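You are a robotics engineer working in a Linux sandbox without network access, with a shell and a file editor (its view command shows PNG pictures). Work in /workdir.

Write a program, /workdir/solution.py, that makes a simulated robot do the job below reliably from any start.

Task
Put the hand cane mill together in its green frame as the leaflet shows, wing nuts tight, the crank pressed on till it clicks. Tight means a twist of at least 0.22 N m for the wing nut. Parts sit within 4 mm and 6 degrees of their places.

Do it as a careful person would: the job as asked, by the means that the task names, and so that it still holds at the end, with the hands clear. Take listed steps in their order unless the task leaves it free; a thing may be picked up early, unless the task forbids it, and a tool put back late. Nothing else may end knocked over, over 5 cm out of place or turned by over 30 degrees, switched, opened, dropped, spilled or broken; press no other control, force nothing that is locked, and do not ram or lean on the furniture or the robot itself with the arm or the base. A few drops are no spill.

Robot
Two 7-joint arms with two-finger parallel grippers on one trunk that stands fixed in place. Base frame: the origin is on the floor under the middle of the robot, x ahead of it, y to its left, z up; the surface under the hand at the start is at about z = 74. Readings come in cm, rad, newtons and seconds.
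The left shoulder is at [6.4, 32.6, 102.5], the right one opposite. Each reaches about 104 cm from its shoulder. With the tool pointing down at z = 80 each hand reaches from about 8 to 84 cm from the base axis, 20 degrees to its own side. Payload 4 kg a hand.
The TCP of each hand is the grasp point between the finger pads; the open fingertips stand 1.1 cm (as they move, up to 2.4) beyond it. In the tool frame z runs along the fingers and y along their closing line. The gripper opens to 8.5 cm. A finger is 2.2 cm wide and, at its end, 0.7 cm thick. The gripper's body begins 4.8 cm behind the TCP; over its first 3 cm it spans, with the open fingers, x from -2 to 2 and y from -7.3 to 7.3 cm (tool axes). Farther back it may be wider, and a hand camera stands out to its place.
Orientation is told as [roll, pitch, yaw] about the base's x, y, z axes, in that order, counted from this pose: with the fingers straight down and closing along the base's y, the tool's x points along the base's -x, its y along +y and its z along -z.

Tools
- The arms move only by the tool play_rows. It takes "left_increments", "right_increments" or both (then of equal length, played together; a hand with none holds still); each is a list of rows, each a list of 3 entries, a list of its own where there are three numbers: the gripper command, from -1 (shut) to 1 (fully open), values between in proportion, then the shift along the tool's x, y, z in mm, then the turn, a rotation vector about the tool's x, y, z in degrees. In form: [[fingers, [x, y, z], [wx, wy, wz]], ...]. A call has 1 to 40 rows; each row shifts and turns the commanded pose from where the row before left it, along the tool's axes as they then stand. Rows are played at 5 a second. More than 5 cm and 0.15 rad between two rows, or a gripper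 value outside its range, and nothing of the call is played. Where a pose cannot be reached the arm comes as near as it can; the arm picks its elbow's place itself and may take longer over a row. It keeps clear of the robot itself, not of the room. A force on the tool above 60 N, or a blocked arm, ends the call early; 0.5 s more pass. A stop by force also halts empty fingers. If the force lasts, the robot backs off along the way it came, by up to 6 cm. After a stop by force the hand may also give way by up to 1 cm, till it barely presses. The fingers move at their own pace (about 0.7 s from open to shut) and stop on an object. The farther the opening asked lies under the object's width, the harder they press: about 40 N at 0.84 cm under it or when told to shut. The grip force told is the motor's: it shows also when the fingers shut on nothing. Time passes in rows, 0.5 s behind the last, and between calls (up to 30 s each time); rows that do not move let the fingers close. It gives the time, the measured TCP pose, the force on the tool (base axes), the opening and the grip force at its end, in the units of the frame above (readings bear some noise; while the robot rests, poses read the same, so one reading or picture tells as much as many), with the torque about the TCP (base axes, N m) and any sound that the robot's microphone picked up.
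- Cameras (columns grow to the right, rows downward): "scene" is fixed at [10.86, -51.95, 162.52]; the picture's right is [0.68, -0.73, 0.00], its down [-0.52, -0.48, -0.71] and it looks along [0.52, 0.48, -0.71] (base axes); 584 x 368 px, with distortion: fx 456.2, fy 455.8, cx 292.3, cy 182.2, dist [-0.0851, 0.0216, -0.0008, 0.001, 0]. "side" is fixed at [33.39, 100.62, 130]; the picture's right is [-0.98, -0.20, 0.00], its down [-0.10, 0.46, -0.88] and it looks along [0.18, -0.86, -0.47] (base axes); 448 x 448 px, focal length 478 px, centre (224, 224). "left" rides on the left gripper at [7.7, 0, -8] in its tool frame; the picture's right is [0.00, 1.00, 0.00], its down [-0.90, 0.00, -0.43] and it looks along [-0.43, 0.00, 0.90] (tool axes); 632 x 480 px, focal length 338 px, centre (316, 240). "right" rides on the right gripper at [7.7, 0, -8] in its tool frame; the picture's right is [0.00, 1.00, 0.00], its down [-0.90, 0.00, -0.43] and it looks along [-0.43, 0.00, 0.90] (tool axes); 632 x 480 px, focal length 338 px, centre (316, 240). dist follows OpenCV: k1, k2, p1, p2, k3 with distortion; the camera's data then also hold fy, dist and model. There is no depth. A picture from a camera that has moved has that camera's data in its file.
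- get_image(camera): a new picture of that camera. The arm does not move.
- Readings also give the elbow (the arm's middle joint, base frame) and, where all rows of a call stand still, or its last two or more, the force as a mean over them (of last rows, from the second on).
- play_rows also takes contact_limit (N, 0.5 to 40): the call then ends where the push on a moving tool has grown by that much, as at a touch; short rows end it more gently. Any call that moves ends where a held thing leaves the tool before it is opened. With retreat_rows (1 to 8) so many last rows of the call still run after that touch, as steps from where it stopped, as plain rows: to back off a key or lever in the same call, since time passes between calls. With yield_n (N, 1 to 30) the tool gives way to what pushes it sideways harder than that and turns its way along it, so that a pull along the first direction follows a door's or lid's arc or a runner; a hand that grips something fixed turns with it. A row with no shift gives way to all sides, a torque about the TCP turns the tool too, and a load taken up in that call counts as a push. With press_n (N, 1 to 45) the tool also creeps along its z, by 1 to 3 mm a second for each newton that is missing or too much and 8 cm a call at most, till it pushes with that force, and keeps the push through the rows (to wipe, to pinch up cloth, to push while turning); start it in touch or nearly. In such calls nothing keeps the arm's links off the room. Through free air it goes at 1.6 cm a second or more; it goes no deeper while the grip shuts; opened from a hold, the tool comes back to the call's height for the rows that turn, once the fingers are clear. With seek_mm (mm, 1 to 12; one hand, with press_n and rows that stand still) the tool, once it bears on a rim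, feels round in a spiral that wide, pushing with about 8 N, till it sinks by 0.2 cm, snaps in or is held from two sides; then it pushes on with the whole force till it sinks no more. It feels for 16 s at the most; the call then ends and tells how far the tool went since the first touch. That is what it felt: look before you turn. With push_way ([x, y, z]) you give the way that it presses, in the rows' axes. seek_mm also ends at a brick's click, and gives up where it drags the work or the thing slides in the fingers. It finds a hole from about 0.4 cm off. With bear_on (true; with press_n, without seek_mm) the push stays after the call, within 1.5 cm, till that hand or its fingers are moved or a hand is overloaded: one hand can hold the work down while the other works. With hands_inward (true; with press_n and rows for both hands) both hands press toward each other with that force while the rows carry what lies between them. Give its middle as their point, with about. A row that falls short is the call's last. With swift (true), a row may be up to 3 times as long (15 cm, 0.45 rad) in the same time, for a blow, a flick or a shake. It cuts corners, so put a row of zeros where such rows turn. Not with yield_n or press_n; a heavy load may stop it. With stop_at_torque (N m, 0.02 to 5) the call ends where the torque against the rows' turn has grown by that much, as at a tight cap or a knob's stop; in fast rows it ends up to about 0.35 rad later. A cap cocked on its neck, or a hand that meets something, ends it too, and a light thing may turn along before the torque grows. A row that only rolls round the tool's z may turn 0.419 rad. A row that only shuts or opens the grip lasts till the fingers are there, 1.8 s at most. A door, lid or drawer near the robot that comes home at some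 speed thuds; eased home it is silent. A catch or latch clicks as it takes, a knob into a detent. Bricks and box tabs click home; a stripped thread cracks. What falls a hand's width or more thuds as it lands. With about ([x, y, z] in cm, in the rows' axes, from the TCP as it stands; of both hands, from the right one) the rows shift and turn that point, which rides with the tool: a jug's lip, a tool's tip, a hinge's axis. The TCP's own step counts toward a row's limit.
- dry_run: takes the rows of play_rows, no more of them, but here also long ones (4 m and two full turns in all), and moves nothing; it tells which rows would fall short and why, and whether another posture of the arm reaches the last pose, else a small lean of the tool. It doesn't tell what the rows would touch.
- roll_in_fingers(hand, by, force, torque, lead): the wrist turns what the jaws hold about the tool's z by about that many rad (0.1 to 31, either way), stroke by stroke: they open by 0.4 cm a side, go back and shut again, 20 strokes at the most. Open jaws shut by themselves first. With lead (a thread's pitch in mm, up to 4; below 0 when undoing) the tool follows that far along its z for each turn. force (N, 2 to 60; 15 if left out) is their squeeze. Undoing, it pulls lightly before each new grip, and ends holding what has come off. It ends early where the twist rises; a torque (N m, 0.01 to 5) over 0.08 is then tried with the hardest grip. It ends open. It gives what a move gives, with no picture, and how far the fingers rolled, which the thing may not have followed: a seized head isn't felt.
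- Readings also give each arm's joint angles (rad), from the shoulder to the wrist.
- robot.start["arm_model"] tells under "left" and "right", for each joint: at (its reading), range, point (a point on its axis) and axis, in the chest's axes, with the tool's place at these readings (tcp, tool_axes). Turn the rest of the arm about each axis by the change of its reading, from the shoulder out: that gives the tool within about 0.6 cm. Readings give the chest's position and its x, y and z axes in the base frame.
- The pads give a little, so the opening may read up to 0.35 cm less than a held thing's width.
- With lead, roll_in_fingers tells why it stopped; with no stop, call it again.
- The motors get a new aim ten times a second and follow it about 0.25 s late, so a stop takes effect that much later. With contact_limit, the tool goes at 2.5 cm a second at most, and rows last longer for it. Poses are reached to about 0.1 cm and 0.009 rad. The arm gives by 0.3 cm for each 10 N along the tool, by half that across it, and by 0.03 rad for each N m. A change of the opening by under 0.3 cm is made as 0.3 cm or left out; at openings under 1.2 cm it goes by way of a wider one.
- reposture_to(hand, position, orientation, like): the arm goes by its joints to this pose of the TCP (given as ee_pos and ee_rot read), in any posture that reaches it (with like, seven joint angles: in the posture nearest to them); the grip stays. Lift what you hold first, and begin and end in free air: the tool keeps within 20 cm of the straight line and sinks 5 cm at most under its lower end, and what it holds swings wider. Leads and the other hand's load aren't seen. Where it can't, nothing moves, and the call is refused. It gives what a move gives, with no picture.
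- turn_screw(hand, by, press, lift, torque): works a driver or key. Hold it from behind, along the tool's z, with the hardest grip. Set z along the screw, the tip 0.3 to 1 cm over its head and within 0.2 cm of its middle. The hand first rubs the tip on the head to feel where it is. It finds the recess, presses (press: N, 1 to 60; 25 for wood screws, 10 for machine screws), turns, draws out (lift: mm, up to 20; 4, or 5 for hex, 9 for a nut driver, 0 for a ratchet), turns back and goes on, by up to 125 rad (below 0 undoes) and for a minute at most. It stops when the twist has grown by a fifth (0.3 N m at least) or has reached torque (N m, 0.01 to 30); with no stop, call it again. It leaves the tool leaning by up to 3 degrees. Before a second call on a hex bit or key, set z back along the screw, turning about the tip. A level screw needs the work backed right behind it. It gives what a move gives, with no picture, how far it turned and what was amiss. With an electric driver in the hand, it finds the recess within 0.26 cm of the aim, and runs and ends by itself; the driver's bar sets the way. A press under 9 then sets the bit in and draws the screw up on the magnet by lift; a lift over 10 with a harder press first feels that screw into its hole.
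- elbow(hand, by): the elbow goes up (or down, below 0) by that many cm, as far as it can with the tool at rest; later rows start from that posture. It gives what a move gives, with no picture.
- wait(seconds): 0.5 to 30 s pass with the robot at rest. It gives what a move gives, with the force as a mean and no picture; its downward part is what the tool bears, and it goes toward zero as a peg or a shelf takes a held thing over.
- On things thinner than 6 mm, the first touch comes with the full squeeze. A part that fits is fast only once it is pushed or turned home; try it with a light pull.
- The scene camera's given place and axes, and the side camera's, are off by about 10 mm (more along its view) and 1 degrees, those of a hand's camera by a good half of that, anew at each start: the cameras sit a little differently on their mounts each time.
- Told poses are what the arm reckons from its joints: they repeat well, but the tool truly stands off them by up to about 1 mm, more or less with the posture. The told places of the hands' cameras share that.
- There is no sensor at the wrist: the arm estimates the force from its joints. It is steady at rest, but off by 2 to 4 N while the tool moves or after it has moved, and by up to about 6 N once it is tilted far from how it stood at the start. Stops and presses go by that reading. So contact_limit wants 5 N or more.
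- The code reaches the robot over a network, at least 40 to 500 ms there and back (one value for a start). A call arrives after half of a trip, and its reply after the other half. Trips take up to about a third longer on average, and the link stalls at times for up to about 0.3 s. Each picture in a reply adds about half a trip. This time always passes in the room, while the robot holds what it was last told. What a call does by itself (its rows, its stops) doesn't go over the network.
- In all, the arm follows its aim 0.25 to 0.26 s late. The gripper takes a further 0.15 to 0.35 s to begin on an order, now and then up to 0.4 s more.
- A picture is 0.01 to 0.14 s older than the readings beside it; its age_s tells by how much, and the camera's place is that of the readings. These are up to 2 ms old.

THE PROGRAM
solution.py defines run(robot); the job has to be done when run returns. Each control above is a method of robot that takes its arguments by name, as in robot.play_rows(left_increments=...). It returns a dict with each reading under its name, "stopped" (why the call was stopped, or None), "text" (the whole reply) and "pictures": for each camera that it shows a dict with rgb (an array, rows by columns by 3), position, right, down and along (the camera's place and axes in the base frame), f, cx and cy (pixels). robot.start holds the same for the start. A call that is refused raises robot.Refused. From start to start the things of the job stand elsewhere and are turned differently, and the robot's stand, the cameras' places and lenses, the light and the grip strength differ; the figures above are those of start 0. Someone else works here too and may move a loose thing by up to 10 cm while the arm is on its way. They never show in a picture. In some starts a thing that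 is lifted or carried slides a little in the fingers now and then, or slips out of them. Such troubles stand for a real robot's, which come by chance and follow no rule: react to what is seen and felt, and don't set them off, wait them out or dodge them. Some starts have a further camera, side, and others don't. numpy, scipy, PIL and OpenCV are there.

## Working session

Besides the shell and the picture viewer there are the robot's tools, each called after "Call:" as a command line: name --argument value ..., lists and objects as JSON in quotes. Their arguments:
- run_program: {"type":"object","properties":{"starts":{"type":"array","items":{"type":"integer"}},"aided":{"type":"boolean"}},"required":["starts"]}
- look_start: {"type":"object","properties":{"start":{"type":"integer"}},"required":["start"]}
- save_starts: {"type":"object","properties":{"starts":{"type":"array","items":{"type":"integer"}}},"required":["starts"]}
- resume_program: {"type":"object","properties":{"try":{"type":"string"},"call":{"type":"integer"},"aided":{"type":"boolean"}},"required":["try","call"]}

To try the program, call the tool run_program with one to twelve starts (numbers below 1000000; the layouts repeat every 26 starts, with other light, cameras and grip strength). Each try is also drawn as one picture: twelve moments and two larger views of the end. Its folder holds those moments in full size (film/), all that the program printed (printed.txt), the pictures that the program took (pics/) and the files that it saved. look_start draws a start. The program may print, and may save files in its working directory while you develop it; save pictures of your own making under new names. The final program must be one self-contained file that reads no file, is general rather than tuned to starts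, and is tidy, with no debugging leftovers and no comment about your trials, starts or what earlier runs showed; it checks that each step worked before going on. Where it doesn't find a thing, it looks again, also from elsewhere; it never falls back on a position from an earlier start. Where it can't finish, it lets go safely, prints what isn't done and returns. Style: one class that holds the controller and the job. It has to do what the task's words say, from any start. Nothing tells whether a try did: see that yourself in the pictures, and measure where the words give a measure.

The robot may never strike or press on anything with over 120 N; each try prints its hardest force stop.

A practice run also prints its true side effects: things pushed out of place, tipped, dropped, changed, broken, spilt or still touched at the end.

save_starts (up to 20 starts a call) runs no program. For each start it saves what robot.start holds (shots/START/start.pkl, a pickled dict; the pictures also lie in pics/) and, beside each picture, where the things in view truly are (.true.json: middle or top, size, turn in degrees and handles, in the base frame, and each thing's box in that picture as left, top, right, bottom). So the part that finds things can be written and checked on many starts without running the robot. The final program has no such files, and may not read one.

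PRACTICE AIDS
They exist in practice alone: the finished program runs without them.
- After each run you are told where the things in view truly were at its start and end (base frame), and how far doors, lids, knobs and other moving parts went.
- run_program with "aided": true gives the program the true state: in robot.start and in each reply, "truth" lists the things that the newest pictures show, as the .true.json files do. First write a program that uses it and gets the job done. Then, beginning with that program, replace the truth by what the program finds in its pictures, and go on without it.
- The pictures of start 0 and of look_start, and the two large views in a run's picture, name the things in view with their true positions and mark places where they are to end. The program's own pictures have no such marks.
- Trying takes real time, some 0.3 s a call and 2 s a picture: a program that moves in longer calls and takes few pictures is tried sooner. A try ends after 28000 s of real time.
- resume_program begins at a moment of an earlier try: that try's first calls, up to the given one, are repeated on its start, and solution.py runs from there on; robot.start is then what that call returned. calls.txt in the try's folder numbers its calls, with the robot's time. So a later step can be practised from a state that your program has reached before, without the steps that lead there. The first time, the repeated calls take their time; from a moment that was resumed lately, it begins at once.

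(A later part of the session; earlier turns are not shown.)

```bash
cd /workdir && cat src/g_kinds.py src/h_move.py
```

```text
# ---------------------------------------------------------------- the things, their grips and their places

UPRIGHT, HALF_TURN = np.eye(4), turn(Z, 180)
SLACK, RELEASE = 1.2, 0.7


def make_lie(model, rest, period=360, height=None, tilts=(0,)):
    """A way to lie on the table. It looks the same after turning by the period, and may be put down at the tilts."""
    def lowered(T):
        corners = place(T, model.corners)
        middle = (corners.min(0) + corners.max(0)) / 2
        return shift(-middle[0], -middle[1], height or -corners[:, 2].min()) @ T

    return Record(pose=lowered(rest), period=period, tilted=[lowered(turn(X, tilt) @ rest) for tilt in tilts], table=None)


def make_kinds():
    """All kinds of things, the large ones first.

    A lie is (rest, period, height, tilts). Twins are the turns that leave a thing as it is. A pinch is
    (a point between the pads, their closing line, their opening, how far the tips pass the point, its cost);
    the hand may stand at any multiple of the swing about that line.
    """
    def kind(name, model, lies, twins=(), pinches=(), count=1, wobble=0.004, swing=15):
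        return Record(name=name, model=model, lies=[make_lie(model, *lie) for lie in lies], twins=[UPRIGHT, *twins],
                      pinches=pinches, count=count, wobble=wobble, swing=swing, grasps=None)

    def roller(name, long):
        return kind(name, roller_model(long), [(UPRIGHT, 360, 3.53, ()), (turn(X, 2.3), 360, None, ())],
                    [turn(Y, angle) for angle in (-30, -15, 15, 30)],
                    [((0, y, 0), X, 4.36, 1.0, 0.3 * abs(y - 0.8)) for y in (-0.7, 0.8, 2.0)])

    def block(name, height, grooves):
        lies = [(UPRIGHT, 180), (turn(X, 90),), (turn(Y, 90),), (turn(X, 180), 180)]
        pinches = [((0, 0, height - 0.6), Y, 2.1, depth, cost) for depth, cost in ((0.6, 0), (0.25, 0.3))]
        pinches += [((0, 0, z), axis, width, 0.55, 0.6) for axis, width in ((X, 3.0), (Y, 2.1)) for z in (height / 2, 0.8)]
        return kind(name, block_model(height, grooves), lies[:5 - grooves], [HALF_TURN], pinches, 2)

    kinds = [
        kind("frame", frame_model(), [(UPRIGHT,)]), kind("leaflet", leaflet_model(), [(UPRIGHT,)]),
        roller("long roller", True), roller("short roller", False), kind("roller rest", rest_model(), [(UPRIGHT, 180)]),
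        kind("juice pan", pan_model(), [(UPRIGHT, 180), (turn(X, 90),), (turn(X, 180), 180)], [HALF_TURN],
             [((6.41, 0, 2.0), X, 0.14, 0.9, 0), ((0, 4.11, 2.0), Y, 0.14, 0.9, 0)]),
        kind("pulp strainer", strainer_model(), [(UPRIGHT, 180), (turn(X, 180), 180, None, ())], [HALF_TURN],
             [((5.955, 0, 2.0), X, 0.15, 0.55, 0)]
             + [((x, 4.01, z), Y, 0.84, 0.5, 1.5) for x in (0, 3, -3) for z in (0.8, 1.1)]),
        kind("gear guard", guard_model(), [(UPRIGHT,), (turn(X, 90),), (turn(X, -91),), (turn(Y, 90),), (turn(Y, -90),)], [],
             [((0, 1.35, 9.9), X, 0.42, 1.0, 0.3), ((0, -1.0, 10.0), X, 6.18, 1.0, 0), ((0, -1.0, 7.0), X, 6.18, 0.7, 0.5),
              ((0, -0.06, 10.4), Y, 4.07, 0.8, 1.2)]),
        kind("top bridge", bridge_model(), [(UPRIGHT, 180), (turn(X, 180), 180, None, ())], [HALF_TURN],
             [((0, 0, 1.8), X, 1.04, 0.7, 0), ((0, 0, 0.5), X, 5.38, 0.3, 0.8), ((0, 0, 1.8), Y, 4.24, 0.7, 1.0)]),
        kind("feed chute", chute_model(), [(UPRIGHT,), (turn(X, 180),)], [],
             [((-1.3, 0, 1.2), Y, 5.92, 0.8, 0), ((-1.3, 0, 1.2), Y, 5.92, 0.35, 0.3)]
             + [pinch for y in (2.855, -2.855) for pinch in (((-1.3, y, 1.3), Y, 0.21, 0.6, 0.8), ((0, y, 1.45), X, 5.66, 0.6, 1.2))]),
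        kind("crank", crank_model(), [(UPRIGHT,), (turn(X, 180),)], [],
             [((0, -0.5, 0), X, 2.4, 0.8, 0), ((0, -0.25, 0), X, 2.4, 0.6, 0.2), ((3.2, -2.05, 0), Y, 0.6, 0.7, 1.0), ((8.5, -5, 0), X, 2.34, 0.8, 1.5)]),
        block("tall block", 4.68, 2), block("short block", 3.22, 1),
        kind("wing nut", nut_model(),
             [(turn(X, 101) @ turn(Z, roll),) for roll in (11, -11)]
             + [(UPRIGHT, 180, None, (0, 35, -35)), (turn(X, 180), 180)], [HALF_TURN],
             [((0, 0, 1.7), Y, 0.3, 0.3, 0)] + [((0, 0, 1.5), place(turn(Z, roll), X), 3.4, 0.32, 0.3) for roll in (11, -11)],
             2, 0.01, 5)]
    return {kind.name: kind for kind in kinds}


def make_steps():
    """The leaflet's steps: a part, its seats in the frame, and the way in, as shifts from the seat.

    Drops are heights above the seat from which the part may be left to slide home, or is screwed home.
    """
    def step(name, at, *entry, turns=(UPRIGHT,), drops=(0,)):
        return Record(name=name, seats=[pose(at) @ T for T in turns], entry=np.array(entry, float), drops=drops)

    sides = (5.6, -5.6)
    return [step("juice pan", (-1.2, 0, 0.9), (0, 0, 17), (0, 0, 1.0)),
            step("pulp strainer", (-1.2, 0, 3.07), (-9, 0, 10), (-7.5, 0, 2.2), (0, 0, 1.4)),
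            step("short roller", (0, 0, 8.41), (0, 0, 10), (0, 0, 2.6)),
            *[step("tall block", (0, y, 8.41), (0, 0, 10.5), (0, 0, 8.3)) for y in sides],
            step("long roller", (0, 0, 13.09), (0, 0, 5.5), (0, 0, 2.6)),
            *[step("short block", (0, y, 13.09), (0, 0, 5.8), (0, 0, 3.6), drops=(0, 1.0)) for y in sides],
            step("gear guard", (0, 9.0, 5.02), (0, 4, 4), (0, 0, 2.3)),
            step("top bridge", (0, 0, 16.4), (0, 0, 3.6), (0, 0, 2.4)),
            *[step("wing nut", (*stud, 17.2), (0, 0, 2.5), (0, 0, 1.7), drops=(0.8,)) for stud in STUDS],
            step("feed chute", (-5.78, 0, 9.9), (-3, 0, 4), (0, 0, 1.9)),
            step("crank", (0, -7.9, 13.09), (0, -5, 0), (0, -1.9, 0), turns=[turn(Y, angle) for angle in range(0, 360, 15)])]


def grasps_of(kind):
    """All ways to hold a kind of thing: the tool in the thing's axes, the opening and a cost."""
    if kind.grasps is None:
        found = {}
        for (at, axis, width, depth, cost), angle, flip in itertools.product(kind.pinches, range(0, 360, kind.swing), (0, 180)):
            aim = pose(at, np.c_[np.cross(axis, -Z), axis, -Z]) @ turn(Y, angle) @ turn(Z, flip)
            for less in np.arange(0, max(depth, 0.1), 0.2):
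                tool = aim @ shift(z=depth - less - fingertip(width))
                if all(gap(hand_model(round(width + more, 2)).whole, tool @ shift(z=-back), kind.model, UPRIGHT, 0.2) > least
                       for more, back, least in ((0.1, 0, 0.02), (SLACK, 0, 0.1), (SLACK, 1.5, 0.1), (SLACK, 3, 0.1))):
                    found.update({tuple((twin @ tool).round(2).ravel() + 0.0):
                                  Record(tool=twin @ tool, width=width, cost=cost + less) for twin in kind.twins})
                    break
        kind.grasps = list(found.values())
    return kind.grasps


def cheapest_chain(costs, ends):
    """The cheapest way to hand a thing on from stop 0 to one of the ends.

    costs[stop, hold] is what a hold costs at a stop. Returns its cost and its legs as (from, hold, to).
    """
    arrive, layers = np.r_[0, np.full(len(costs) - 1, np.inf)], []
    for _ in range(4):
        taking = arrive[:, None] + costs
        putting = taking.min(0) + costs + 2.5
        arrive = putting.min(1)
        layers.append((taking.argmin(0), putting.argmin(1), arrive))
    total, depth, stop = min((layer[2][end], depth, end) for depth, layer in enumerate(layers) for end in ends)
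    legs = []
    for sources, holds, _ in layers[depth::-1]:
        legs.insert(0, (sources[holds[stop]], holds[stop], stop))
        stop = legs[0][0]
    return total, legs


def lies_like(thing):
    """The lies that are like the thing's present one."""
    likeness = [max(lie.pose[2, :3] @ (thing.pose @ twin)[2, :3] for twin in thing.kind.twins) for lie in thing.kind.lies]
    return [lie for lie, alike in zip(thing.kind.lies, likeness) if alike > max(likeness) - 0.1]


# ---------------------------------------------------------------- the robot at work

TABLE_LOW, TABLE_HIGH = (28, -66), (102, 62)
LIFT = np.array([(0, 0, 2.0)])
SURE = 0.45
PATIENCE, HOPELESS = 12, 25
PITCH, NUT_OPENING, TIGHT = 0.1, 4.4, 0.5
EMPTY, SKIM = 0.08, 0.06


class MillAssembler:
    """Controls the robot and does the job. A step that goes wrong raises a RuntimeError and is tried again."""

    def __init__(self, robot):
        self.robot = robot
        chest = pose(robot.start["chest position"], np.transpose(robot.start["chest axes"]))
        self.arms = [make_arm(name, robot.start["arm_model"][name], chest) for name in ("left", "right")]
        self.kinds = make_kinds()
        self.things, self.frame, self.level = [], None, 74.0
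        self.clicked, self.setbacks, self.aim = False, [], None
        self.take_readings(robot.start)

    # ------------------------------------------------------------ moving

    def call(self, name, **arguments):
        reply = getattr(self.robot, name)(**arguments)
        self.take_readings(reply)
        return reply

    def take_readings(self, reply):
        for arm in self.arms:
            if arm.name + "_ee_pos" in reply:
                rot = Rotation.from_euler("xyz", reply[arm.name + "_ee_rot"]).as_matrix()
                self.set_tool(arm, pose(reply[arm.name + "_ee_pos"], rot) @ DOWN)
                arm.width, arm.torque = reply[arm.name + "_gripper_width"], np.array(reply[arm.name + "_wrist_torque"])
                arm.joints = np.array(reply[arm.name + "_joint angles"])
                arm.wound = -arm.side * np.degrees(arm.joints[6])
        self.clicked |= any(sound in str(reply.get("heard")) for sound in ("click", "snap"))

    @staticmethod
    def set_tool(arm, T):
        arm.at = T
        if arm.held:
            arm.held.pose = T @ inv(arm.grip.tool)

    def play(self, arm, poses, **options):
        """Takes the tool through the poses; tells whether nothing stopped it."""
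        rows = rows_for(arm.at, poses, arm.opening)
        for first in range(0, len(rows), 40):
            reply = self.call("play_rows", **{arm.name + "_increments": rows[first:first + 40]}, **options)
            if reply["stopped"]:
                return False
            if "out of reach" in reply["text"] and unlike(arm.at, poses[:first + 40][-1]) > 0.3:
                raise RuntimeError("the arm is at the end of its reach")
        return True

    def glide(self, arm, *poses):
        """Moves straight from pose to pose, through free air."""
        if not self.play(arm, through([arm.at, *poses])):
            raise RuntimeError("the hand was stopped on its way")

    def feel(self, arm, *poses, force=7, pace=0.5):
        """Moves straight from pose to pose till it touches; tells whether it touched nothing."""
        return self.play(arm, through([arm.at, *poses], pace), contact_limit=force)

    def press(self, arm, poses, way, force):
        """Takes the tool through the poses while it pushes one way with a force."""
        return self.play(arm, poses, press_n=force, push_way=(way @ arm.at[:3, :3]).tolist())

    def set_fingers(self, arm, opening):
        if opening != arm.opening:
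            arm.opening = opening
            self.play(arm, [arm.at])

    def room(self, T, width, held=None, grip=None, apart_from=None, enough=1.5):
        """How far a hand at T, and what it holds, stay from the table and from the other things."""
        bodies = [(hand_model(round(width, 1)).whole, T)] + ([(held.kind.model, T @ inv(grip))] if held else [])
        others = [thing for thing in self.things if thing is not held and thing is not apart_from]
        for model, at in bodies:
            enough = min(enough, place(at, model.corners)[:, 2].min() - self.level)
            for thing in others:
                enough = gap(model, at, thing.kind.model, thing.pose, enough) if enough > 0 else enough
        return enough

    def freedom(self, thing, T, enough):
        """How far a thing at the pose T stays from all others; below zero it would cut into one."""
        return min(gap(thing.kind.model, T, other.kind.model, other.pose, enough) for other in self.things if other is not thing)

    def room_for(self, arm, T):
        if arm.held:
            return self.room(T, arm.grip.width, arm.held, arm.grip.tool)
        return self.room(T, arm.opening)

    def routes(self, arm, target):
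        """Clear ways to the target within the arm's reach, the short ones first."""
        ends = [(T, self.room_for(arm, T)) for T in (arm.at, target)]

        def clear(T):
            needed = min(1.4, *(0.7 * room - 0.05 + 0.12 * max(np.dot(apart(T, end), (1, 0.1)) - 3, 0) for end, room in ends))
            return self.room_for(arm, T) >= needed

        def leaving(T, back, height):
            stations = [T] + [backed(arm, T, back)] * bool(back)
            rise = height - stations[-1][2, 3]
            return stations + [drawn_in(arm, moved(stations[-1], rise * Z))] * int(rise > 1)

        top = max(arm.at[2, 3], target[2, 3])
        for back, height in itertools.product((0, 8), (0, *top + np.array([0, 3, 6, 10, 15, 20, 26]))):
            first, last = (leaving(T, back, height) for T, _ in ends)
            ways = [sweep(first[-1], last[-1], winding) for winding in (0, 1, -1)]
            for way in sorted(ways, key=lambda way: (unwinds(arm, first[-1:] + way), len(way)))[:2]:
                path = through(first) + way + through(last[::-1])
                if not reaches(arm, path[len(path) > 1:]).all() or not all(clear(T) for T in path[::4] + path):
                    break
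                yield path

    def follow_route(self, arm, target):
        """Goes to the target by a route that the arm's joints allow; tells whether there was one."""
        for path in itertools.islice(self.routes(arm, target), 4):
            rows = rows_for(arm.at, path[::-(len(path) // 30 + 1)][::-1], arm.opening)
            if "short" not in self.robot.dry_run(**{arm.name + "_increments": rows})["text"]:
                if not self.play(arm, path):
                    raise RuntimeError("the hand was stopped on its way")
                return True
        return False

    def reposture(self, arm, T):
        self.call("reposture_to", hand=arm.name, position=T[:3, 3].tolist(), like=posture_for(arm, T).tolist(),
                  orientation=Rotation.from_matrix((T @ DOWN)[:3, :3]).as_euler("xyz").tolist())

    def travel(self, arm, target):
        """Takes the hand to the target, with the other one out of the way."""
        for other in self.arms:
            if other is not arm and not other.parked:
                self.park(other)
                if not other.parked:
                    raise RuntimeError("the other hand can't get out of the way")
        twisted = arm.joints[1] < 0 and abs(arm.joints[0]) > 1.5
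        arm.parked = False
        if twisted or not self.follow_route(arm, target):
            self.park(arm)
            arm.parked = False
            if not self.follow_route(arm, target):
                raise RuntimeError("there is no clear way for the hand")

    def park(self, arm):
        """Takes the hand up and to its side, and the arm into its usual posture."""
        T = moved(leaning(15, -20 * arm.side, 0), (56, -52 * arm.side, self.level + 28))
        if not self.follow_route(arm, T):
            for inward in (0, 12):
                self.follow_route(arm, drawn_in(arm, pose(T[:3, 3] + inward * arm.side * Y + 6 * Z, arm.at[:3, :3])))
                if self.follow_route(arm, T):
                    break
        if arm.at[2, 3] > self.level + 26 and np.abs(arm.joints - posture_for(arm, T)).max() > 1.2:
            with contextlib.suppress(self.robot.Refused):
                self.reposture(arm, T)
        arm.parked = apart(arm.at, T)[0] < 20
```

```bash
cd /workdir && cat src/i_sight.py src/j_plan.py
```

```text
    # ------------------------------------------------------------ seeing

    def look(self, arm):
        picture = self.call("get_image", camera=arm.name)["pictures"][arm.name]
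        axes = Rotation.from_matrix(np.transpose([picture["right"], picture["down"], picture["along"]]))
        self.set_tool(arm, pose(picture["position"], axes.as_matrix()) @ inv(MOUNT))
        return make_view(picture["rgb"], picture["f"], (picture["cx"], picture["cy"]), tool=arm.at,
                         camera=arm.at @ arm.mount, fingers=hand_model(round(max(arm.width, 0), 1)).fingers)

    def look_from(self, arm, T):
        self.travel(arm, T)
        return self.look(arm)

    def blockers(self, view, thing):
        """What may hide a thing in a picture."""
        back = inv(view.camera)
        return [(view.fingers, back @ view.tool, 0.1)] + [(other.kind.model, back @ other.pose, 0.03)
                                                          for other in self.things if other is not thing]

    def cover(self, view, thing):
        """The pixels that show the fingers, or other things that this one doesn't lie on."""
        under = self.kinds["roller rest"].model if "roller" in thing.kind.name else None
        masks = [silhouette(view, model, T) for model, T, _ in self.blockers(view, thing) if model is not under]
        return grown(np.max(masks, axis=0), 3) > 0

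    def refit(self, thing, T, views, axes, sigmas, reaches):
        """The pose near T that suits the pictures best, and the share of the edges that they bear out.

        The sigmas tell how far the thing may be shifted along the axes and turned about them.
        """
        sights = [(view, inv(view.camera) @ axes, self.blockers(view, thing)) for view in views]
        base = inv(axes) @ T
        x, lengths = fit_edges(lambda x: [(view, thing.kind.model, seen @ twist(x) @ base, blockers)
                                          for view, seen, blockers in sights], sigmas, reaches)
        matched, length = lengths.sum(1)
        return Record(pose=axes @ twist(x) @ base, lengths=lengths, matched=matched, support=matched / (length + 60))

    def best_match(self, thing, views, low, high, lies, known=(), count=4):
        """The best of the known poses and of those that a search of the table turns up.

        Of the lies that suit one place, the one that explains more edges is preferred.
        """
        kind, covers = thing.kind, [self.cover(view, thing) for view in views]
        found = [T for lie in lies for T in search(views, covers, kind, lie, low, high, self.level, count)]
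        matches = [Record(pose=thing.pose, support=0, matched=0)]
        for T in [*known, *found]:
            middle = place(T, kind.model.middle)
            seeing = [view for view in views if in_picture(view, place(inv(view.camera), middle), -10)]
            if seeing:
                nearest = min(np.linalg.norm(view.camera[:3, 3] - middle) for view in seeing)
                height = 0.3 if self.near_seat(thing, T) else 0.03
                matches.append(self.refit(thing, T, seeing, pose(middle), [1, 1, height, kind.wobble, kind.wobble, 0.2],
                                          (7, 4, 3) if nearest > 26 else (14, 7, 4, 3)))
        best = max(matches, key=lambda match: match.support)
        rivals = [match for match in matches if apart(*(T @ pose(kind.model.middle) for T in (match.pose, best.pose)))[0] < 2]
        return max(rivals, key=lambda match: match.support ** 3 * match.matched)

    @staticmethod
    def near_seat(thing, T):
        return any(apart(T, seat)[0] < 3 for seat in thing.seats)

    def calibrate(self, arm, views):
        """Finds the camera's true place on the hand, from pictures of the frame and of the finger pads."""
        pads, start = pads_model(), self.frame.pose

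        def scene(x):
            back = inv(MOUNT @ twist(x[:6]))
            entries = [(view, self.frame.kind.model, back @ inv(view.tool) @ start @ twist(x[6:]), [(view.fingers, back, 0.15)])
                       for view in views]
            return entries + [(view, pads, back, []) for view in views[:3] * with_pads]

        x = np.r_[untwist(inv(MOUNT) @ arm.mount), np.zeros(6)]
        for with_pads, reaches in ((False, (24, 16, 12, 8, 5)), (True, (12, 8, 5, 3))):
            x, lengths = fit_edges(scene, [0.7] * 3 + [0.012] * 3 + [1, 1, 0.5, 0.001, 0.001, 0.05], reaches, x)
        if lengths[0].sum() < SURE * lengths[1].sum():
            raise RuntimeError("the frame isn't seen well")
        arm.mount, self.frame.pose = MOUNT @ twist(x[:6]), start @ twist(x[6:])
        for view in views:
            view.camera = view.tool @ arm.mount

    def survey(self):
        """Calibrates both cameras and finds everything on the table."""
        def overhead(arm, x, y):
            return looking(leaning(25, 0, 0), (x, -y * arm.side, self.level), 38)

        for arm in self.arms:
            self.reposture(arm, overhead(arm, 46, 38))
            arm.parked = True
        views, places = [], []
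        for arm in self.arms:
            own = [self.look(arm)] + [self.look_from(arm, overhead(arm, x, y)) for x, y in ((76, 40), (76, 12), (50, 8))]
            if not self.frame:
                self.frame = Record(kind=self.kinds["frame"], pose=shift(x=100), fitted=True, seats=[])
                self.frame.pose = self.best_match(self.frame, own[2:], (50, -25), (80, 25), self.frame.kind.lies).pose
                self.things.append(self.frame)
            middle = place(self.frame.pose, 9 * Z)
            for lean, toward, roll in ((55, 20, 0), (25, 30, 90), (25, 10, -90)):
                own.append(self.look_from(arm, looking(leaning(lean, toward * arm.side, roll * arm.side), middle, 29)))
            self.calibrate(arm, own)
            views, places = views + own, places + [self.frame.pose]
        self.frame.pose = between(*places, 0.5)
        self.level = self.frame.pose[2, 3]
        for kind in list(self.kinds.values())[1:]:
            for _ in range(kind.count):
                thing = Record(kind=kind, pose=shift(x=100), fitted=False, source=None, seats=[])
                match = self.best_match(thing, views, TABLE_LOW, TABLE_HIGH, kind.lies[:2 if kind.name == "wing nut" else 1])
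                thing.pose, thing.seen = match.pose, match.support > SURE
                self.things.append(thing)
        for thing in self.things:
            if thing.kind.pinches and not thing.seen:
                try:
                    self.find_again(thing)
                except LookupError as trouble:
                    self.report(trouble)

    def check_place(self, thing, view):
        """Looks for a thing near its known place; tells whether the picture bears it out."""
        middle = place(thing.pose, thing.kind.model.middle)[:2]
        known = [thing.pose, *thing.seats * self.near_seat(thing, thing.pose)]
        match = self.best_match(thing, [view], middle - 2.5, middle + 2.5, lies_like(thing), known, 3)
        if match.support > SURE:
            thing.pose = min((match.pose @ twin for twin in thing.kind.twins), key=lambda T: apart(T, thing.pose)[1])
        return match.support > SURE

    def viewpoints(self, arm, spot):
        """Clear poses within reach from which the camera sees a spot of the table from different sides."""
        bearing = azimuth(spot - arm.shoulder)
        for roll in (0, 70, -70):
            poses = (looking(leaning(lean, bearing, roll), spot, distance) for lean in (25, 40, 55) for distance in (29, 35))
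            yield from itertools.islice((T for T in poses if reaches(arm, [T])[0] and self.room(T, FULL_OPEN, enough=4) >= 4), 1)

    def find_again(self, thing):
        """Searches for a thing that isn't where it was: first round that place, then all over the table."""
        last = place(thing.pose, thing.kind.model.middle)
        known = [T for T in (thing.pose, thing.source, *thing.seats) if T is not None]
        spots = [(x, y) for x in (46, 64, 82) for y in (-48, -24, 0, 24, 48)]
        for x, y in [last[:2]] + sorted(spots, key=lambda spot: np.linalg.norm(spot - last[:2])):
            arm = self.arms[int(y < 0)]
            views = []
            for T in self.viewpoints(arm, np.array([x, y, self.level])):
                self.travel(arm, T)
                self.set_fingers(arm, FULL_OPEN)
                views.append(self.look(arm))
                match = self.best_match(thing, views, (x - 15, y - 15), (x + 15, y + 15), thing.kind.lies, known)
                if match.support > SURE and len(views) > 1:
                    thing.pose, thing.seen = match.pose, True
                    return
                if match.support < 0.7 * SURE and len(views) > 1:
                    break
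        raise LookupError(f"the {thing.kind.name} can't be found")

    def confirm(self, thing, T, view, axes, doubt, sigmas, guesses):
        """A thing's pose in a picture: close to T, unless a looser fit or one from the guesses is clearly better."""
        best = steady = self.refit(thing, T, [view], axes, doubt * np.repeat((1, 0.13), 3), (8, 5, 3) if doubt > 0.03 else (4, 3))
        for guess in [T, *guesses]:
            match = self.refit(thing, guess, [view], axes, sigmas, (14, 7, 4, 3))
            if gain(match, steady) > 0.14 and match.support > best.support:
                best = match
            if guess is T and best.support > 0.62:
                break
        return best

    def check_grip(self, arm, view):
        """Measures how the held thing sits in the fingers."""
        thing, grip, axes = arm.held, arm.grip, view.tool @ shift(z=1.5)
        slides = [-0.4 * Z, -0.9 * Z, 0.6 * axes[:3, 0], -0.6 * axes[:3, 0]]
        guesses = [moved(thing.pose, by) for by in slides] + [
            moved(axes @ turn(Y, angle) @ inv(axes) @ thing.pose, -down * Z) for angle in (-12, 12, -25, 25) for down in (0, 0.5)]
        plumb = axes @ turn(Y, np.degrees(np.arctan2(-axes[2, 0], -axes[2, 2])))
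        match = self.confirm(thing, thing.pose, view, plumb, grip.doubt, [0.15, 0.06, 0.4, 0.02, 0.07, 0.03], guesses)
        if match.support < 0.3:
            raise RuntimeError(f"the {thing.kind.name} isn't seen in the fingers")
        thing.pose, grip.tool, grip.doubt = match.pose, inv(match.pose) @ view.tool, 0.015
        if unlike(grip.tool, grip.planned.tool) > 0.7:
            grip.planned = Record(tool=grip.tool, width=grip.width, cost=0)

    def drift(self, view, near):
        """How far the frame stands off its known pose in this picture, most exactly near a point."""
        match = self.refit(self.frame, self.frame.pose, [view], pose(near), [0.12] * 3 + [0.003] * 3, (7, 4, 3))
        return match.pose @ inv(self.frame.pose)

    # ------------------------------------------------------------ planning

    def drawbacks(self, thing, spots):
        """How much the things round each spot of the table would hinder a hand that takes a thing there."""
        columns = (spots[:, None] + np.outer((0.3, 3, 6), Z)).reshape(-1, 3)
        free = np.min([distance(other.kind.model, place(inv(other.pose), columns)).reshape(-1, 3).min(1)
                       for other in self.things if other is not thing], axis=0) - thing.kind.model.radius
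        return 4 * (7 - free).clip(0) + 40 * (1.5 - free).clip(0, 1)

    def free_spots(self, thing):
        """Free places on the table to put a thing down: near where it is, and where one hand or both work well."""
        grid = box(np.arange(38, 82, 3), np.arange(-51, 52, 3), (self.level,))
        drawbacks = self.drawbacks(thing, grid)
        wishes = [thing.pose[:2, 3], (46, -14), (46, 14), (58, -32), (58, 32)]
        return grid[list({np.argmin(np.linalg.norm(grid[:, :2] - wish, axis=1) + drawbacks) for wish in wishes})]

    def way_up(self, thing):
        """Shifts that take a thing up from where it lies, and out from under what stands close by."""
        def room(aside):
            return min(self.freedom(thing, moved(thing.pose, aside + up * Z), 0.7) for up in (0.6, 2, 4, 6)) - 0.15 * aside.any()

        aside = max([0 * X] + [1.5 * place(turn(Z, heading), X) for heading in range(0, 360, 45)], key=room)
        return aside + np.outer((2, 0.6), Z) if aside.any() else LIFT

    def stops_for(self, thing, step):
        """Where a thing is now, its seats, and places to put it down for a new grip."""
        def stop(rest, entry=LIFT, cost=0, seat=False, left_at=None):
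            T = rest if left_at is None else left_at
            return Record(rest=rest, pose=T, path=[moved(rest if seat else T, by) for by in entry] + [T], cost=cost, seat=seat)

        frame, kind = self.frame.pose, thing.kind
        entry = step.entry @ frame[:3, :3].T
        way = unit(entry[-1])
        seats = [stop(T, entry, drop, True, moved(T, drop * way))
                 for seat in step.seats for twin in kind.twins for T in [frame @ seat @ twin] for drop in step.drops]
        rests = [stop(T @ lie.pose, cost=0.01 * apart(T, thing.pose)[0] + 0.2 * bool(k), left_at=T @ tilted)
                 for spot in self.free_spots(thing) for k, lie in enumerate(kind.lies) for tilted in lie.tilted
                 for T in (pose(spot) @ turn(Z, yaw) for yaw in range(0, lie.period, 30))]
        if thing.source is not None:
            rests.append(stop(thing.source, cost=0.5))
        here, off = stop(thing.pose, self.way_up(thing)), (thing.pose - seats[0].rest)[:3, 3]
        if np.linalg.norm(np.cross(off, way)) < 1 and -0.5 < off @ way < entry[-1] @ way:
            here = stop(thing.pose, entry - (off @ way) * way, seat=True)
        return [here] + seats + rests, range(1, len(seats) + 1)

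    def ill_luck(self, arm, tools):
        """A cost for tool poses like those at which this step has gone wrong before."""
        return sum(3 * (np.linalg.norm((tools - failed)[..., :3, :] * (4, 4, 4, 1), axis=(-2, -1)) < 1.5)
                   for other, failed in self.setbacks if other is arm)

    def hold_costs(self, stops, grasps, step):
        """What each grasp by each arm costs at each stop, judged by reach and by the room above the table."""
        grips, widths = np.array([grasp.tool for grasp in grasps]), np.array([grasp.width for grasp in grasps])
        tools, hovers = (np.array([stop.path[k] for stop in stops])[:, None] @ grips for k in (-1, 0))
        lean = np.degrees(np.arccos(-tools[..., 2, 2].clip(-1, 1)))
        possible = lean < 70
        for width in set(widths):
            corners = hand_model(round(width, 1)).whole.corners
            corners = corners[ConvexHull(corners).vertices]
            rows = tools[:, widths == width, 2]
            possible[:, widths == width] &= (rows[..., :3] @ corners.T).min(-1) + rows[..., 3] > self.level + 0.08
        seated, awkward = [stop.seat for stop in stops], 0.012 * lean
        if step.name == "wing nut":
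            possible[seated] &= (grips[:, 2, 2] < -0.999) & (widths < 1)
        if step.name == "crank":    # the wrist bears a sideways push best when the hand points a little forward
            awkward[seated] += 12 * np.abs(tools[seated, :, 0, 2] - 0.3)
        costs = np.full((len(stops), 2, len(grasps)), np.inf)
        for k, arm in enumerate(self.arms):
            costs[:, k][possible] = np.maximum(*(postures(arm, T[possible])[1].min(1) for T in (tools, hovers)))
            costs[:, k] += self.ill_luck(arm, tools)
        costs += (awkward + np.add.outer([stop.cost for stop in stops], [0.5 * grasp.cost for grasp in grasps]))[:, None]
        return costs.reshape(len(stops), -1)

    def crowding(self, thing, stop, arm, grasp):
        """The cost of what stands in the hand's way at a stop."""
        tool = stop.pose @ grasp.tool
        opening = grasp.width + (RELEASE if stop.seat else SLACK)
        way_in = through([T @ grasp.tool for T in stop.path], 1.5) + [stop.path[0] @ grasp.tool]
        way_out = [tool] + [backed(arm, tool, back) for back in (2, 4, 6.5, 9)]
        if not reaches(arm, way_in + way_out).all():
            return np.inf
        room = 1.0
        for T, width in [(T, opening) for T in way_out] + [(T, grasp.width) for T in way_in]:
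            room = self.room(T, width, apart_from=thing, enough=room) if room > 0.05 else room
        if room <= 0.05:
            return np.inf
        hidden = self.hidden(thing, stop.pose, (tool @ MOUNT)[:3, 3])
        return 0.25 * (1 - room) / (room + 0.1) + 5 * hidden ** 3

    def hidden(self, thing, T, eye):
        """The share of a thing's edges at the pose T that other things hide from the eye."""
        model = thing.kind.model
        points = place(T, model.points[visible(model, place(inv(T), eye))[::3]])
        return np.any([hides(other.kind.model, place(inv(other.pose), points), place(inv(other.pose), eye))
                       for other in self.things if other is not thing], axis=0).mean()

    def plan(self, thing, step):
        """The next leg of a thing's way to its seat, if there is one: the arm, its grasp and both ends."""
        stops, ends = self.stops_for(thing, step)
        holder = self.holder()
        grasps = grasps_of(thing.kind) + ([holder.grip.planned] if holder else [])
        holds = list(itertools.product(self.arms, grasps))
        costs = self.hold_costs(stops, grasps, step)
        checked = np.zeros(costs.shape, bool)
        if holder:
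            costs[0], checked[0] = [0 if arm is holder and grasp is holder.grip.planned else np.inf for arm, grasp in holds], True
        while True:
            total, legs = cheapest_chain(costs, ends)
            if total > HOPELESS:
                return None
            unchecked = [(stop, hold) for start, hold, end in legs for stop in (start, end) if not checked[stop, hold]]
            if not unchecked:
                arm, grasp = holds[legs[0][1]]
                return Record(arm=arm, grasp=grasp, start=stops[0], stop=stops[legs[0][2]], cost=total, legs=len(legs))
            for stop, hold in sorted(set(unchecked)):
                costs[stop, hold] += self.crowding(thing, stops[stop], *holds[hold])
                checked[stop, hold] = True
                if costs[stop, hold] == np.inf:
                    break

    def plan_drag(self, thing):
        """An arm and a stroke that draw a thing into the open under the shut fingers, if there is one."""
        model, hand = thing.kind.model, hand_model(0)
        middle = np.r_[place(thing.pose, model.middle)[:2], self.level]
        least = self.freedom(thing, thing.pose, 0.6) - 0.1
        shifts = []
        for way in (place(turn(Z, heading), X) for heading in range(0, 360, 15)):
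            clear = itertools.takewhile(lambda n: self.freedom(thing, moved(thing.pose, n * way), 0.6) > least, range(1, 21))
            shifts += [n * way for n in clear if n % 4 == 0]
        spots = middle + np.reshape(shifts, (-1, 3))
        spans = np.min([np.linalg.norm((spots - arm.shoulder)[:, :2], axis=1) for arm in self.arms], axis=0)
        costs = (self.drawbacks(thing, spots) + 0.3 * np.linalg.norm(spots - middle, axis=1) + 2 * (spans - 64).clip(0)
                 + 3 * np.maximum(42 - spots[:, 0], np.abs(spots[:, 1]) - 50).clip(0))
        points = place(thing.pose, model.probes)
        top = points[np.argmax(points[:, 2] - 0.2 * np.linalg.norm((points - middle)[:, :2], axis=1))]
        tools = [moved(leaning(lean, toward, roll), top) @ shift(z=-fingertip(0)) for lean in (0, 12, 24, 36, 48)
                 for toward in range(0, 360 if lean else 90, 30) for roll in (0, 90, 180, -90)]
        touches = []
        for T in tools:
            while gap(hand.fingers, T, model, thing.pose, 0.1) < -0.05:
                T = moved(T, 0.05 * Z)
            approach = [moved(T, up * Z) for up in (0, 1.5, 3)]
            for arm in self.arms:
                cost = postures(arm, approach)[1].min(1).max() + 8 * (1 + T[2, 2]) + self.ill_luck(arm, T)
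                touches += [(cost, arm, approach)] * int(cost < HOPELESS)
        touches = [touch for touch in sorted(touches, key=lambda touch: touch[0])
                   if all(self.room(T, 0, apart_from=thing, enough=0.4) > 0.3 for T in touch[2])][:24]
        for by, (_, arm, (T, *_)) in itertools.product((spots - middle)[np.argsort(costs)], touches):
            stroke = through([T, moved(T, by)], 1.5)
            if reaches(arm, stroke).all() and all(self.room(S, 0, apart_from=thing, enough=0.4) > 0.3 for S in stroke):
                return Record(arm=arm, tool=T, by=by)
        return None
```

```bash
cd /workdir && cat src/k_skills.py src/l_job.py src/z_run.py
```

```text
    # ------------------------------------------------------------ handling

    def take(self, thing, leg):
        """Grips a thing, looking at it on the way; tells whether it lay as planned."""
        arm, grasp, planned = leg.arm, leg.grasp, thing.pose
        opening, T = grasp.width + (RELEASE if leg.start.seat else SLACK), planned @ grasp.tool
        for back in (9, 4):
            if back == 9:
                self.travel(arm, backed(arm, T, back))
            elif not self.feel(arm, backed(arm, T, back)):
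                raise RuntimeError(f"something is in the way to the {thing.kind.name}")
            arm.opening = max(opening, 1.3)
            thing.seen = self.check_place(thing, self.look(arm))
            T = level_change(planned, thing.pose, thing.kind.model.middle) @ planned @ grasp.tool
            if not thing.seen or unlike(planned @ grasp.tool, T) > 1.2:
                return False
        if not self.feel(arm, backed(arm, T, 3.5), T @ shift(z=-0.6)) or (
                not self.feel(arm, T, pace=0.2) and apart(arm.at, T)[0] > 0.3):
            self.glide(arm, backed(arm, T, 4))
            raise RuntimeError(f"the fingers struck the {thing.kind.name}")
        if place(T, hand_model(grasp.width).fingers.corners)[:, 2].min() < self.level + 0.35:
            self.feel(arm, moved(T, -1.2 * Z), force=5, pace=0.12)
            T = moved(T, ((arm.at - T)[2, 3] + SKIM) * Z)
            self.glide(arm, T)
        if grasp.width > 1.5:
            self.set_fingers(arm, grasp.width - 0.25)
        self.set_fingers(arm, 0)
        if not max(grasp.width - 0.5, EMPTY) < arm.width < grasp.width + 0.3:
            self.let_go(arm, opening)
            raise RuntimeError(f"the fingers missed the {thing.kind.name}")
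        thing.source, arm.held, self.clicked = None if leg.start.seat else thing.pose, thing, False
        arm.grip = Record(tool=inv(thing.pose) @ T, width=grasp.width, planned=grasp, doubt=0.06)
        return True

    def lift(self, arm, stop):
        """Takes the held thing up from where it lay."""
        if not self.feel(arm, *(moved(arm.at, (T - stop.pose)[:3, 3]) for T in stop.path[-2::-1]), force=25):
            self.let_go(arm, arm.grip.width + RELEASE)
            raise RuntimeError("the part doesn't come up")
        self.check_grip(arm, self.look(arm))

    def drag(self, thing):
        """Draws a thing that no grip can take to a better place, with the shut fingers pressed lightly on it."""
        found = self.plan_drag(thing)
        if not found:
            raise RuntimeError(f"no grip takes the {thing.kind.name} to its place")
        arm, T = self.aim = found.arm, found.tool
        self.set_fingers(arm, 0)
        self.travel(arm, moved(T, 3 * Z))
        thing.seen = False
        if self.feel(arm, moved(T, 0.5 * Z)) and not self.feel(arm, moved(T, -0.8 * Z), force=5, pace=0.12):
            self.press(arm, [arm.at] * 4 + through([arm.at, moved(arm.at, found.by)], 0.7), -Z, 6)
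            thing.pose = moved(thing.pose, (arm.at - T)[:3, 3] * (1, 1, 0))
        self.glide(arm, drawn_in(arm, moved(arm.at, 3 * Z)))

    def let_go(self, arm, opening):
        arm.held = None
        self.set_fingers(arm, max(opening, 1.3))
        self.glide(arm, backed(arm, arm.at, 4))

    def put_down(self, arm, stop):
        self.travel(arm, stop.path[0] @ arm.grip.tool)
        self.check_grip(arm, self.look(arm))
        T = stop.pose @ arm.grip.tool
        if not self.feel(arm, moved(T, 0.5 * Z)):
            self.glide(arm, moved(T, LIFT[0]))
            raise RuntimeError(f"something lies under the {arm.held.kind.name}")
        self.feel(arm, moved(T, -0.05 * Z), force=5, pace=0.15)
        arm.held.pose = stop.rest
        self.let_go(arm, arm.grip.width + SLACK)

    def set_aside(self, arm):
        """Puts down what the hand holds without knowing how it holds it."""
        thing = arm.held
        spot = min(self.free_spots(thing), key=lambda spot: np.linalg.norm(spot - (52, -28 * arm.side, self.level)))
        T = pose(spot + (2 * thing.kind.model.radius + 4) * Z, leaning(0, azimuth(arm.at[:3, 0]), 0)[:3, :3])
        self.travel(arm, T)
        self.feel(arm, pose(spot + 2 * Z, T[:3, :3]), force=6)
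        self.let_go(arm, FULL_OPEN)
        thing.seen = False

    def sight(self, arm, stop):
        """Measures the held part and the frame in one picture; returns the stop's path as it is seen from here."""
        view = self.look(arm)
        self.check_grip(arm, view)
        drift = self.drift(view, stop.path[-2][:3, 3])
        return [drift @ T for T in stop.path]

    def line_up(self, arm, stop):
        """Brings the held part exactly before its seat; returns the rest of its way, for the tool."""
        for tries in range(3):
            path = self.sight(arm, stop)
            miss = unlike(arm.held.pose, path[-2])
            if miss < 0.08 or tries == 2:
                return [T @ arm.grip.tool for T in path[-2:]]
            self.glide(arm, between(arm.at, path[-2] @ arm.grip.tool, 0.6 if tries or miss < 0.15 else 1))

    def insert(self, arm, stop):
        """Brings the held part to its seat, gently."""
        name = arm.held.kind.name
        self.travel(arm, stop.path[0] @ arm.grip.tool)
        path = self.sight(arm, stop)
        if self.crowding(arm.held, stop, arm, arm.grip.planned) == np.inf:
            raise RuntimeError(f"the {name} has slid in the fingers")
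        arm.way_out = [path[0] @ arm.grip.tool]
        for T in path[1:-1]:
            if not self.feel(arm, T @ arm.grip.tool, force=8):
                raise RuntimeError(f"the {name} touched something on its way in")
            arm.way_out.insert(0, arm.at)
        way = unit((path[-1] - path[-2])[:3, 3])
        for aside in (0, 0, 0.13, -0.13):
            before, home = self.line_up(arm, stop)
            off = aside * unit(np.cross(way, home[:3, 1]))
            if not self.feel(arm, moved(before, off), moved(home, off + 0.1 * way), force=8, pace=0.3):
                arm.grip.doubt = 0.05
            seat = self.sight(arm, stop)[-1]
            if unlike(arm.held.pose, seat) < 0.35:
                return
            self.glide(arm, moved(arm.at, (before - arm.at)[:3, 3] @ way * way))
        raise RuntimeError(f"the {name} doesn't go in")

    def press_on(self, arm, stop):
        """Presses the crank onto its spigot till it clicks."""
        way, straight = unit((stop.path[-1] - stop.path[-2])[:3, 3]), arm.at[:3, :3]
        for force in (28, 35, 42):
            if not self.clicked:
                self.press(arm, [arm.at] * 10, way, force)
        self.press(arm, [arm.at] * 10, way, 2)
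        self.glide(arm, pose(arm.at[:3, 3], straight))
        if not self.clicked and self.feel(arm, moved(arm.at, -1.0 * way), force=10, pace=0.1):
            raise RuntimeError("the crank doesn't click")

    def roll(self, arm, degrees, sink=0.0, **options):
        """Turns the hand about its own axis, clockwise from above; tells whether nothing stopped it."""
        count = int(abs(degrees) / 12.1) + 1
        return self.play(arm, [arm.at @ turn(Z, degrees * k / count) @ shift(z=sink * k / count) for k in range(1, count + 1)], **options)

    def tighten(self, arm, idle):
        """Turns a nut on in small steps; tells whether the twist rose well over its idle reading."""
        twists = [0]
        while arm.width > EMPTY and len(twists) < 10:
            self.roll(arm, 4)
            twists.append(arm.torque[2] - idle)
            if np.mean(twists[-2:]) > TIGHT or arm.width > 0.55 and twists[-1] > 0.6 * TIGHT:
                return True
        return False

    def screw_down(self, arm, stop):
        """Turns a nut down its stud by half turns, holding its wings by their faces, till it is tight."""
        nut, arm.held = arm.held, None
        grip = pose(arm.grip.planned.tool[2, 3] * Z, DOWN[:3, :3])
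        idle, tight = [0], False
        for stroke in range(40):
            angle = np.clip(100 - arm.wound, 20, 240)
            if EMPTY < arm.width < 0.8:
                if self.roll(arm, angle, PITCH * angle / 360, stop_at_torque=0.35, **({} if stroke else {"press_n": 4})):
                    idle.append(arm.torque[2])
                else:
                    tight = self.tighten(arm, np.mean(idle))
            self.set_fingers(arm, NUT_OPENING)
            if arm.wound > 40 and not tight:
                self.roll(arm, -180)
            wings = self.measure_nut(arm, nut, arm.at @ inv(grip), stop.rest)
            if tight and (nut.pose - stop.rest)[2, 3] < 0.3:
                stop.rest = pose(stop.rest[:3, 3], nut.pose[:3, :3])
                return
            if tight:
                raise RuntimeError("the wing nut jams on its stud")
            self.glide(arm, wings @ grip)
            self.set_fingers(arm, 0)
        raise RuntimeError("the wing nut doesn't get tight")

    def measure_nut(self, arm, nut, near, seat):
        """Measures how a nut stands on its stud; returns its pose as it is seen from here."""
        view = self.look(arm)
        drift = self.drift(view, seat[:3, 3])
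        stud = place(drift, seat[:3, 3])
        for yaws, ups in (((0,), (0, 0.2, -0.2)), (range(-80, 100, 20), (0, 0.4, -0.4))):
            guesses = (shift(*stud[:2], near[2, 3] + up) @ turn(Z, azimuth(near[:3, 0]) + yaw) for yaw in yaws for up in ups)
            match = max((self.refit(nut, T, [view], T, [0.03, 0.03, 0.2, 0.003, 0.003, 0.1], (8, 5, 3)) for T in guesses),
                        key=lambda match: match.support)
            if match.support > SURE:
                break
        if match.support < 0.35:
            nut.seen = False
            raise RuntimeError("the wing nut isn't seen on its stud")
        nut.pose = inv(drift) @ match.pose
        return shift(*stud[:2], match.pose[2, 3]) @ turn(Z, azimuth(match.pose[:3, 0]))

    def sits(self, arm, thing, seat):
        """Looks whether a part that was let go lies in its seat; the crank may have swung about its spigot."""
        swings = thing.kind.name == "crank"
        if swings:
            self.call("wait", seconds=4)
        view = self.look(arm)
        middle = place(seat, thing.kind.model.middle)
        drift = self.drift(view, middle)
        if swings:
            seat = inv(drift) @ max((self.refit(thing, drift @ seat @ turn(Y, angle), [view], drift @ seat,
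                                                (0.01, 0.01, 0.01, 0.001, 0.2, 0.001), (14, 7, 4))
                                     for angle in range(0, 360, 15)), key=lambda match: match.matched * match.support).pose
        match = self.confirm(thing, drift @ seat, view, pose(middle), 0.05, [0.4] * 3 + [0.06] * 3,
                             [drift @ moved(seat, up * Z) for up in (0.5, 1, 1.7, 2.5)])
        thing.pose, thing.seen = inv(drift) @ match.pose, match.support > 0.3
        return thing.seen and unlike(thing.pose, seat) < 0.4

    # ------------------------------------------------------------ the job

    def advance(self, thing, step):
        """Takes a part one leg further; tells whether it is in its place now."""
        if not thing.seen:
            self.find_again(thing)
            fast = {"wing nut": False, "crank": self.clicked}.get(step.name, True)
            if fast and min(unlike(thing.pose, seat) for seat in thing.seats) < 0.4 + 0.3 * self.clicked:
                return True
        leg = self.plan(thing, step)
        if not leg:
            if self.holder():
                self.set_aside(self.holder())
            else:
                self.find_again(thing)
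                if not self.plan(thing, step):
                    self.drag(thing)
            return False
        arm = leg.arm
        self.aim = arm, (leg.stop if arm.held else leg.start).pose @ leg.grasp.tool
        if arm.held is not thing:
            if not self.take(thing, leg):
                return False
            if not (leg.start.seat and step.name == "wing nut"):
                self.lift(arm, leg.start)
                return False
        elif leg.stop.seat:
            self.insert(arm, leg.stop)
        else:
            self.put_down(arm, leg.stop)
            return False
        if step.name == "wing nut":
            self.screw_down(arm, leg.stop)
        if step.name == "crank":
            self.press_on(arm, leg.stop)
        arm.way_out = []
        self.let_go(arm, max(arm.opening, arm.grip.width + RELEASE))
        if not self.sits(arm, thing, leg.stop.rest):
            raise RuntimeError(f"the {thing.kind.name} doesn't sit right")
        return True

    def holder(self):
        return next((arm for arm in self.arms if arm.held), None)

    def recover(self, thing):
        """Gets the hands out of the frame after something went wrong, and finds out whether one still holds the part."""
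        self.call("wait", seconds=1)
        for arm in self.arms:
            way_out, arm.way_out = arm.way_out, []
            if arm.held and arm.width < EMPTY:
                arm.held, thing.seen = None, False
                thing.pose = shift(*place(thing.pose, thing.kind.model.middle)[:2], self.level) @ thing.kind.lies[0].pose
                way_out = way_out or [drawn_in(arm, moved(arm.at, 5 * Z))]
            if way_out:
                self.feel(arm, *way_out, force=20)
        if self.holder():
            try:
                self.check_grip(self.holder(), self.look(self.holder()))
            except RuntimeError:
                self.set_aside(self.holder())

    def fit(self, step):
        """Does one step of the leaflet."""
        loose = [thing for thing in self.things if thing.kind.name == step.name and not thing.fitted]
        thing = min(loose, key=lambda thing: np.linalg.norm((thing.pose - self.frame.pose @ step.seats[0])[:3, 3]))
        thing.seats = [self.frame.pose @ seat @ twin for seat in step.seats for twin in thing.kind.twins]
        if step.name == "wing nut":
            thing.seats += [thing.seats[0] @ turn(Z, yaw) @ shift(z=0.4) for yaw in range(0, 180, 20)]
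        troubles, upset, self.setbacks = 0, False, []
        for _ in range(40):
            try:
                if upset:
                    upset = False
                    self.recover(thing)
                if self.advance(thing, step):
                    thing.fitted = True
                    return
            except (RuntimeError, self.robot.Refused) as trouble:
                self.report(trouble)
                self.setbacks += [self.aim] * bool(self.aim)
                troubles, upset, self.aim = troubles + 1, True, None
                if troubles > PATIENCE:
                    break
        raise LookupError(f"the {step.name} isn't in its place")

    def report(self, trouble):
        print(f"trouble: {trouble}")

    def stand_clear(self):
        """Puts down whatever is still held and takes both hands away."""
        for arm in sorted(self.arms, key=lambda arm: arm.parked):
            try:
                if arm.held:
                    self.recover(arm.held)
                if arm.held:
                    self.set_aside(arm)
                self.park(arm)
            except (RuntimeError, self.robot.Refused) as trouble:
                self.report(trouble)

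    def work(self):
        steps = make_steps()
        try:
            self.survey()
            while steps:
                self.fit(steps[0])
                steps.pop(0)
            print("the mill is put together")
        except (LookupError, RuntimeError, self.robot.Refused) as trouble:
            print(f"{trouble}; not fitted: {', '.join(step.name for step in steps)}")
        self.stand_clear()


def run(robot):
    MillAssembler(robot).work()
```

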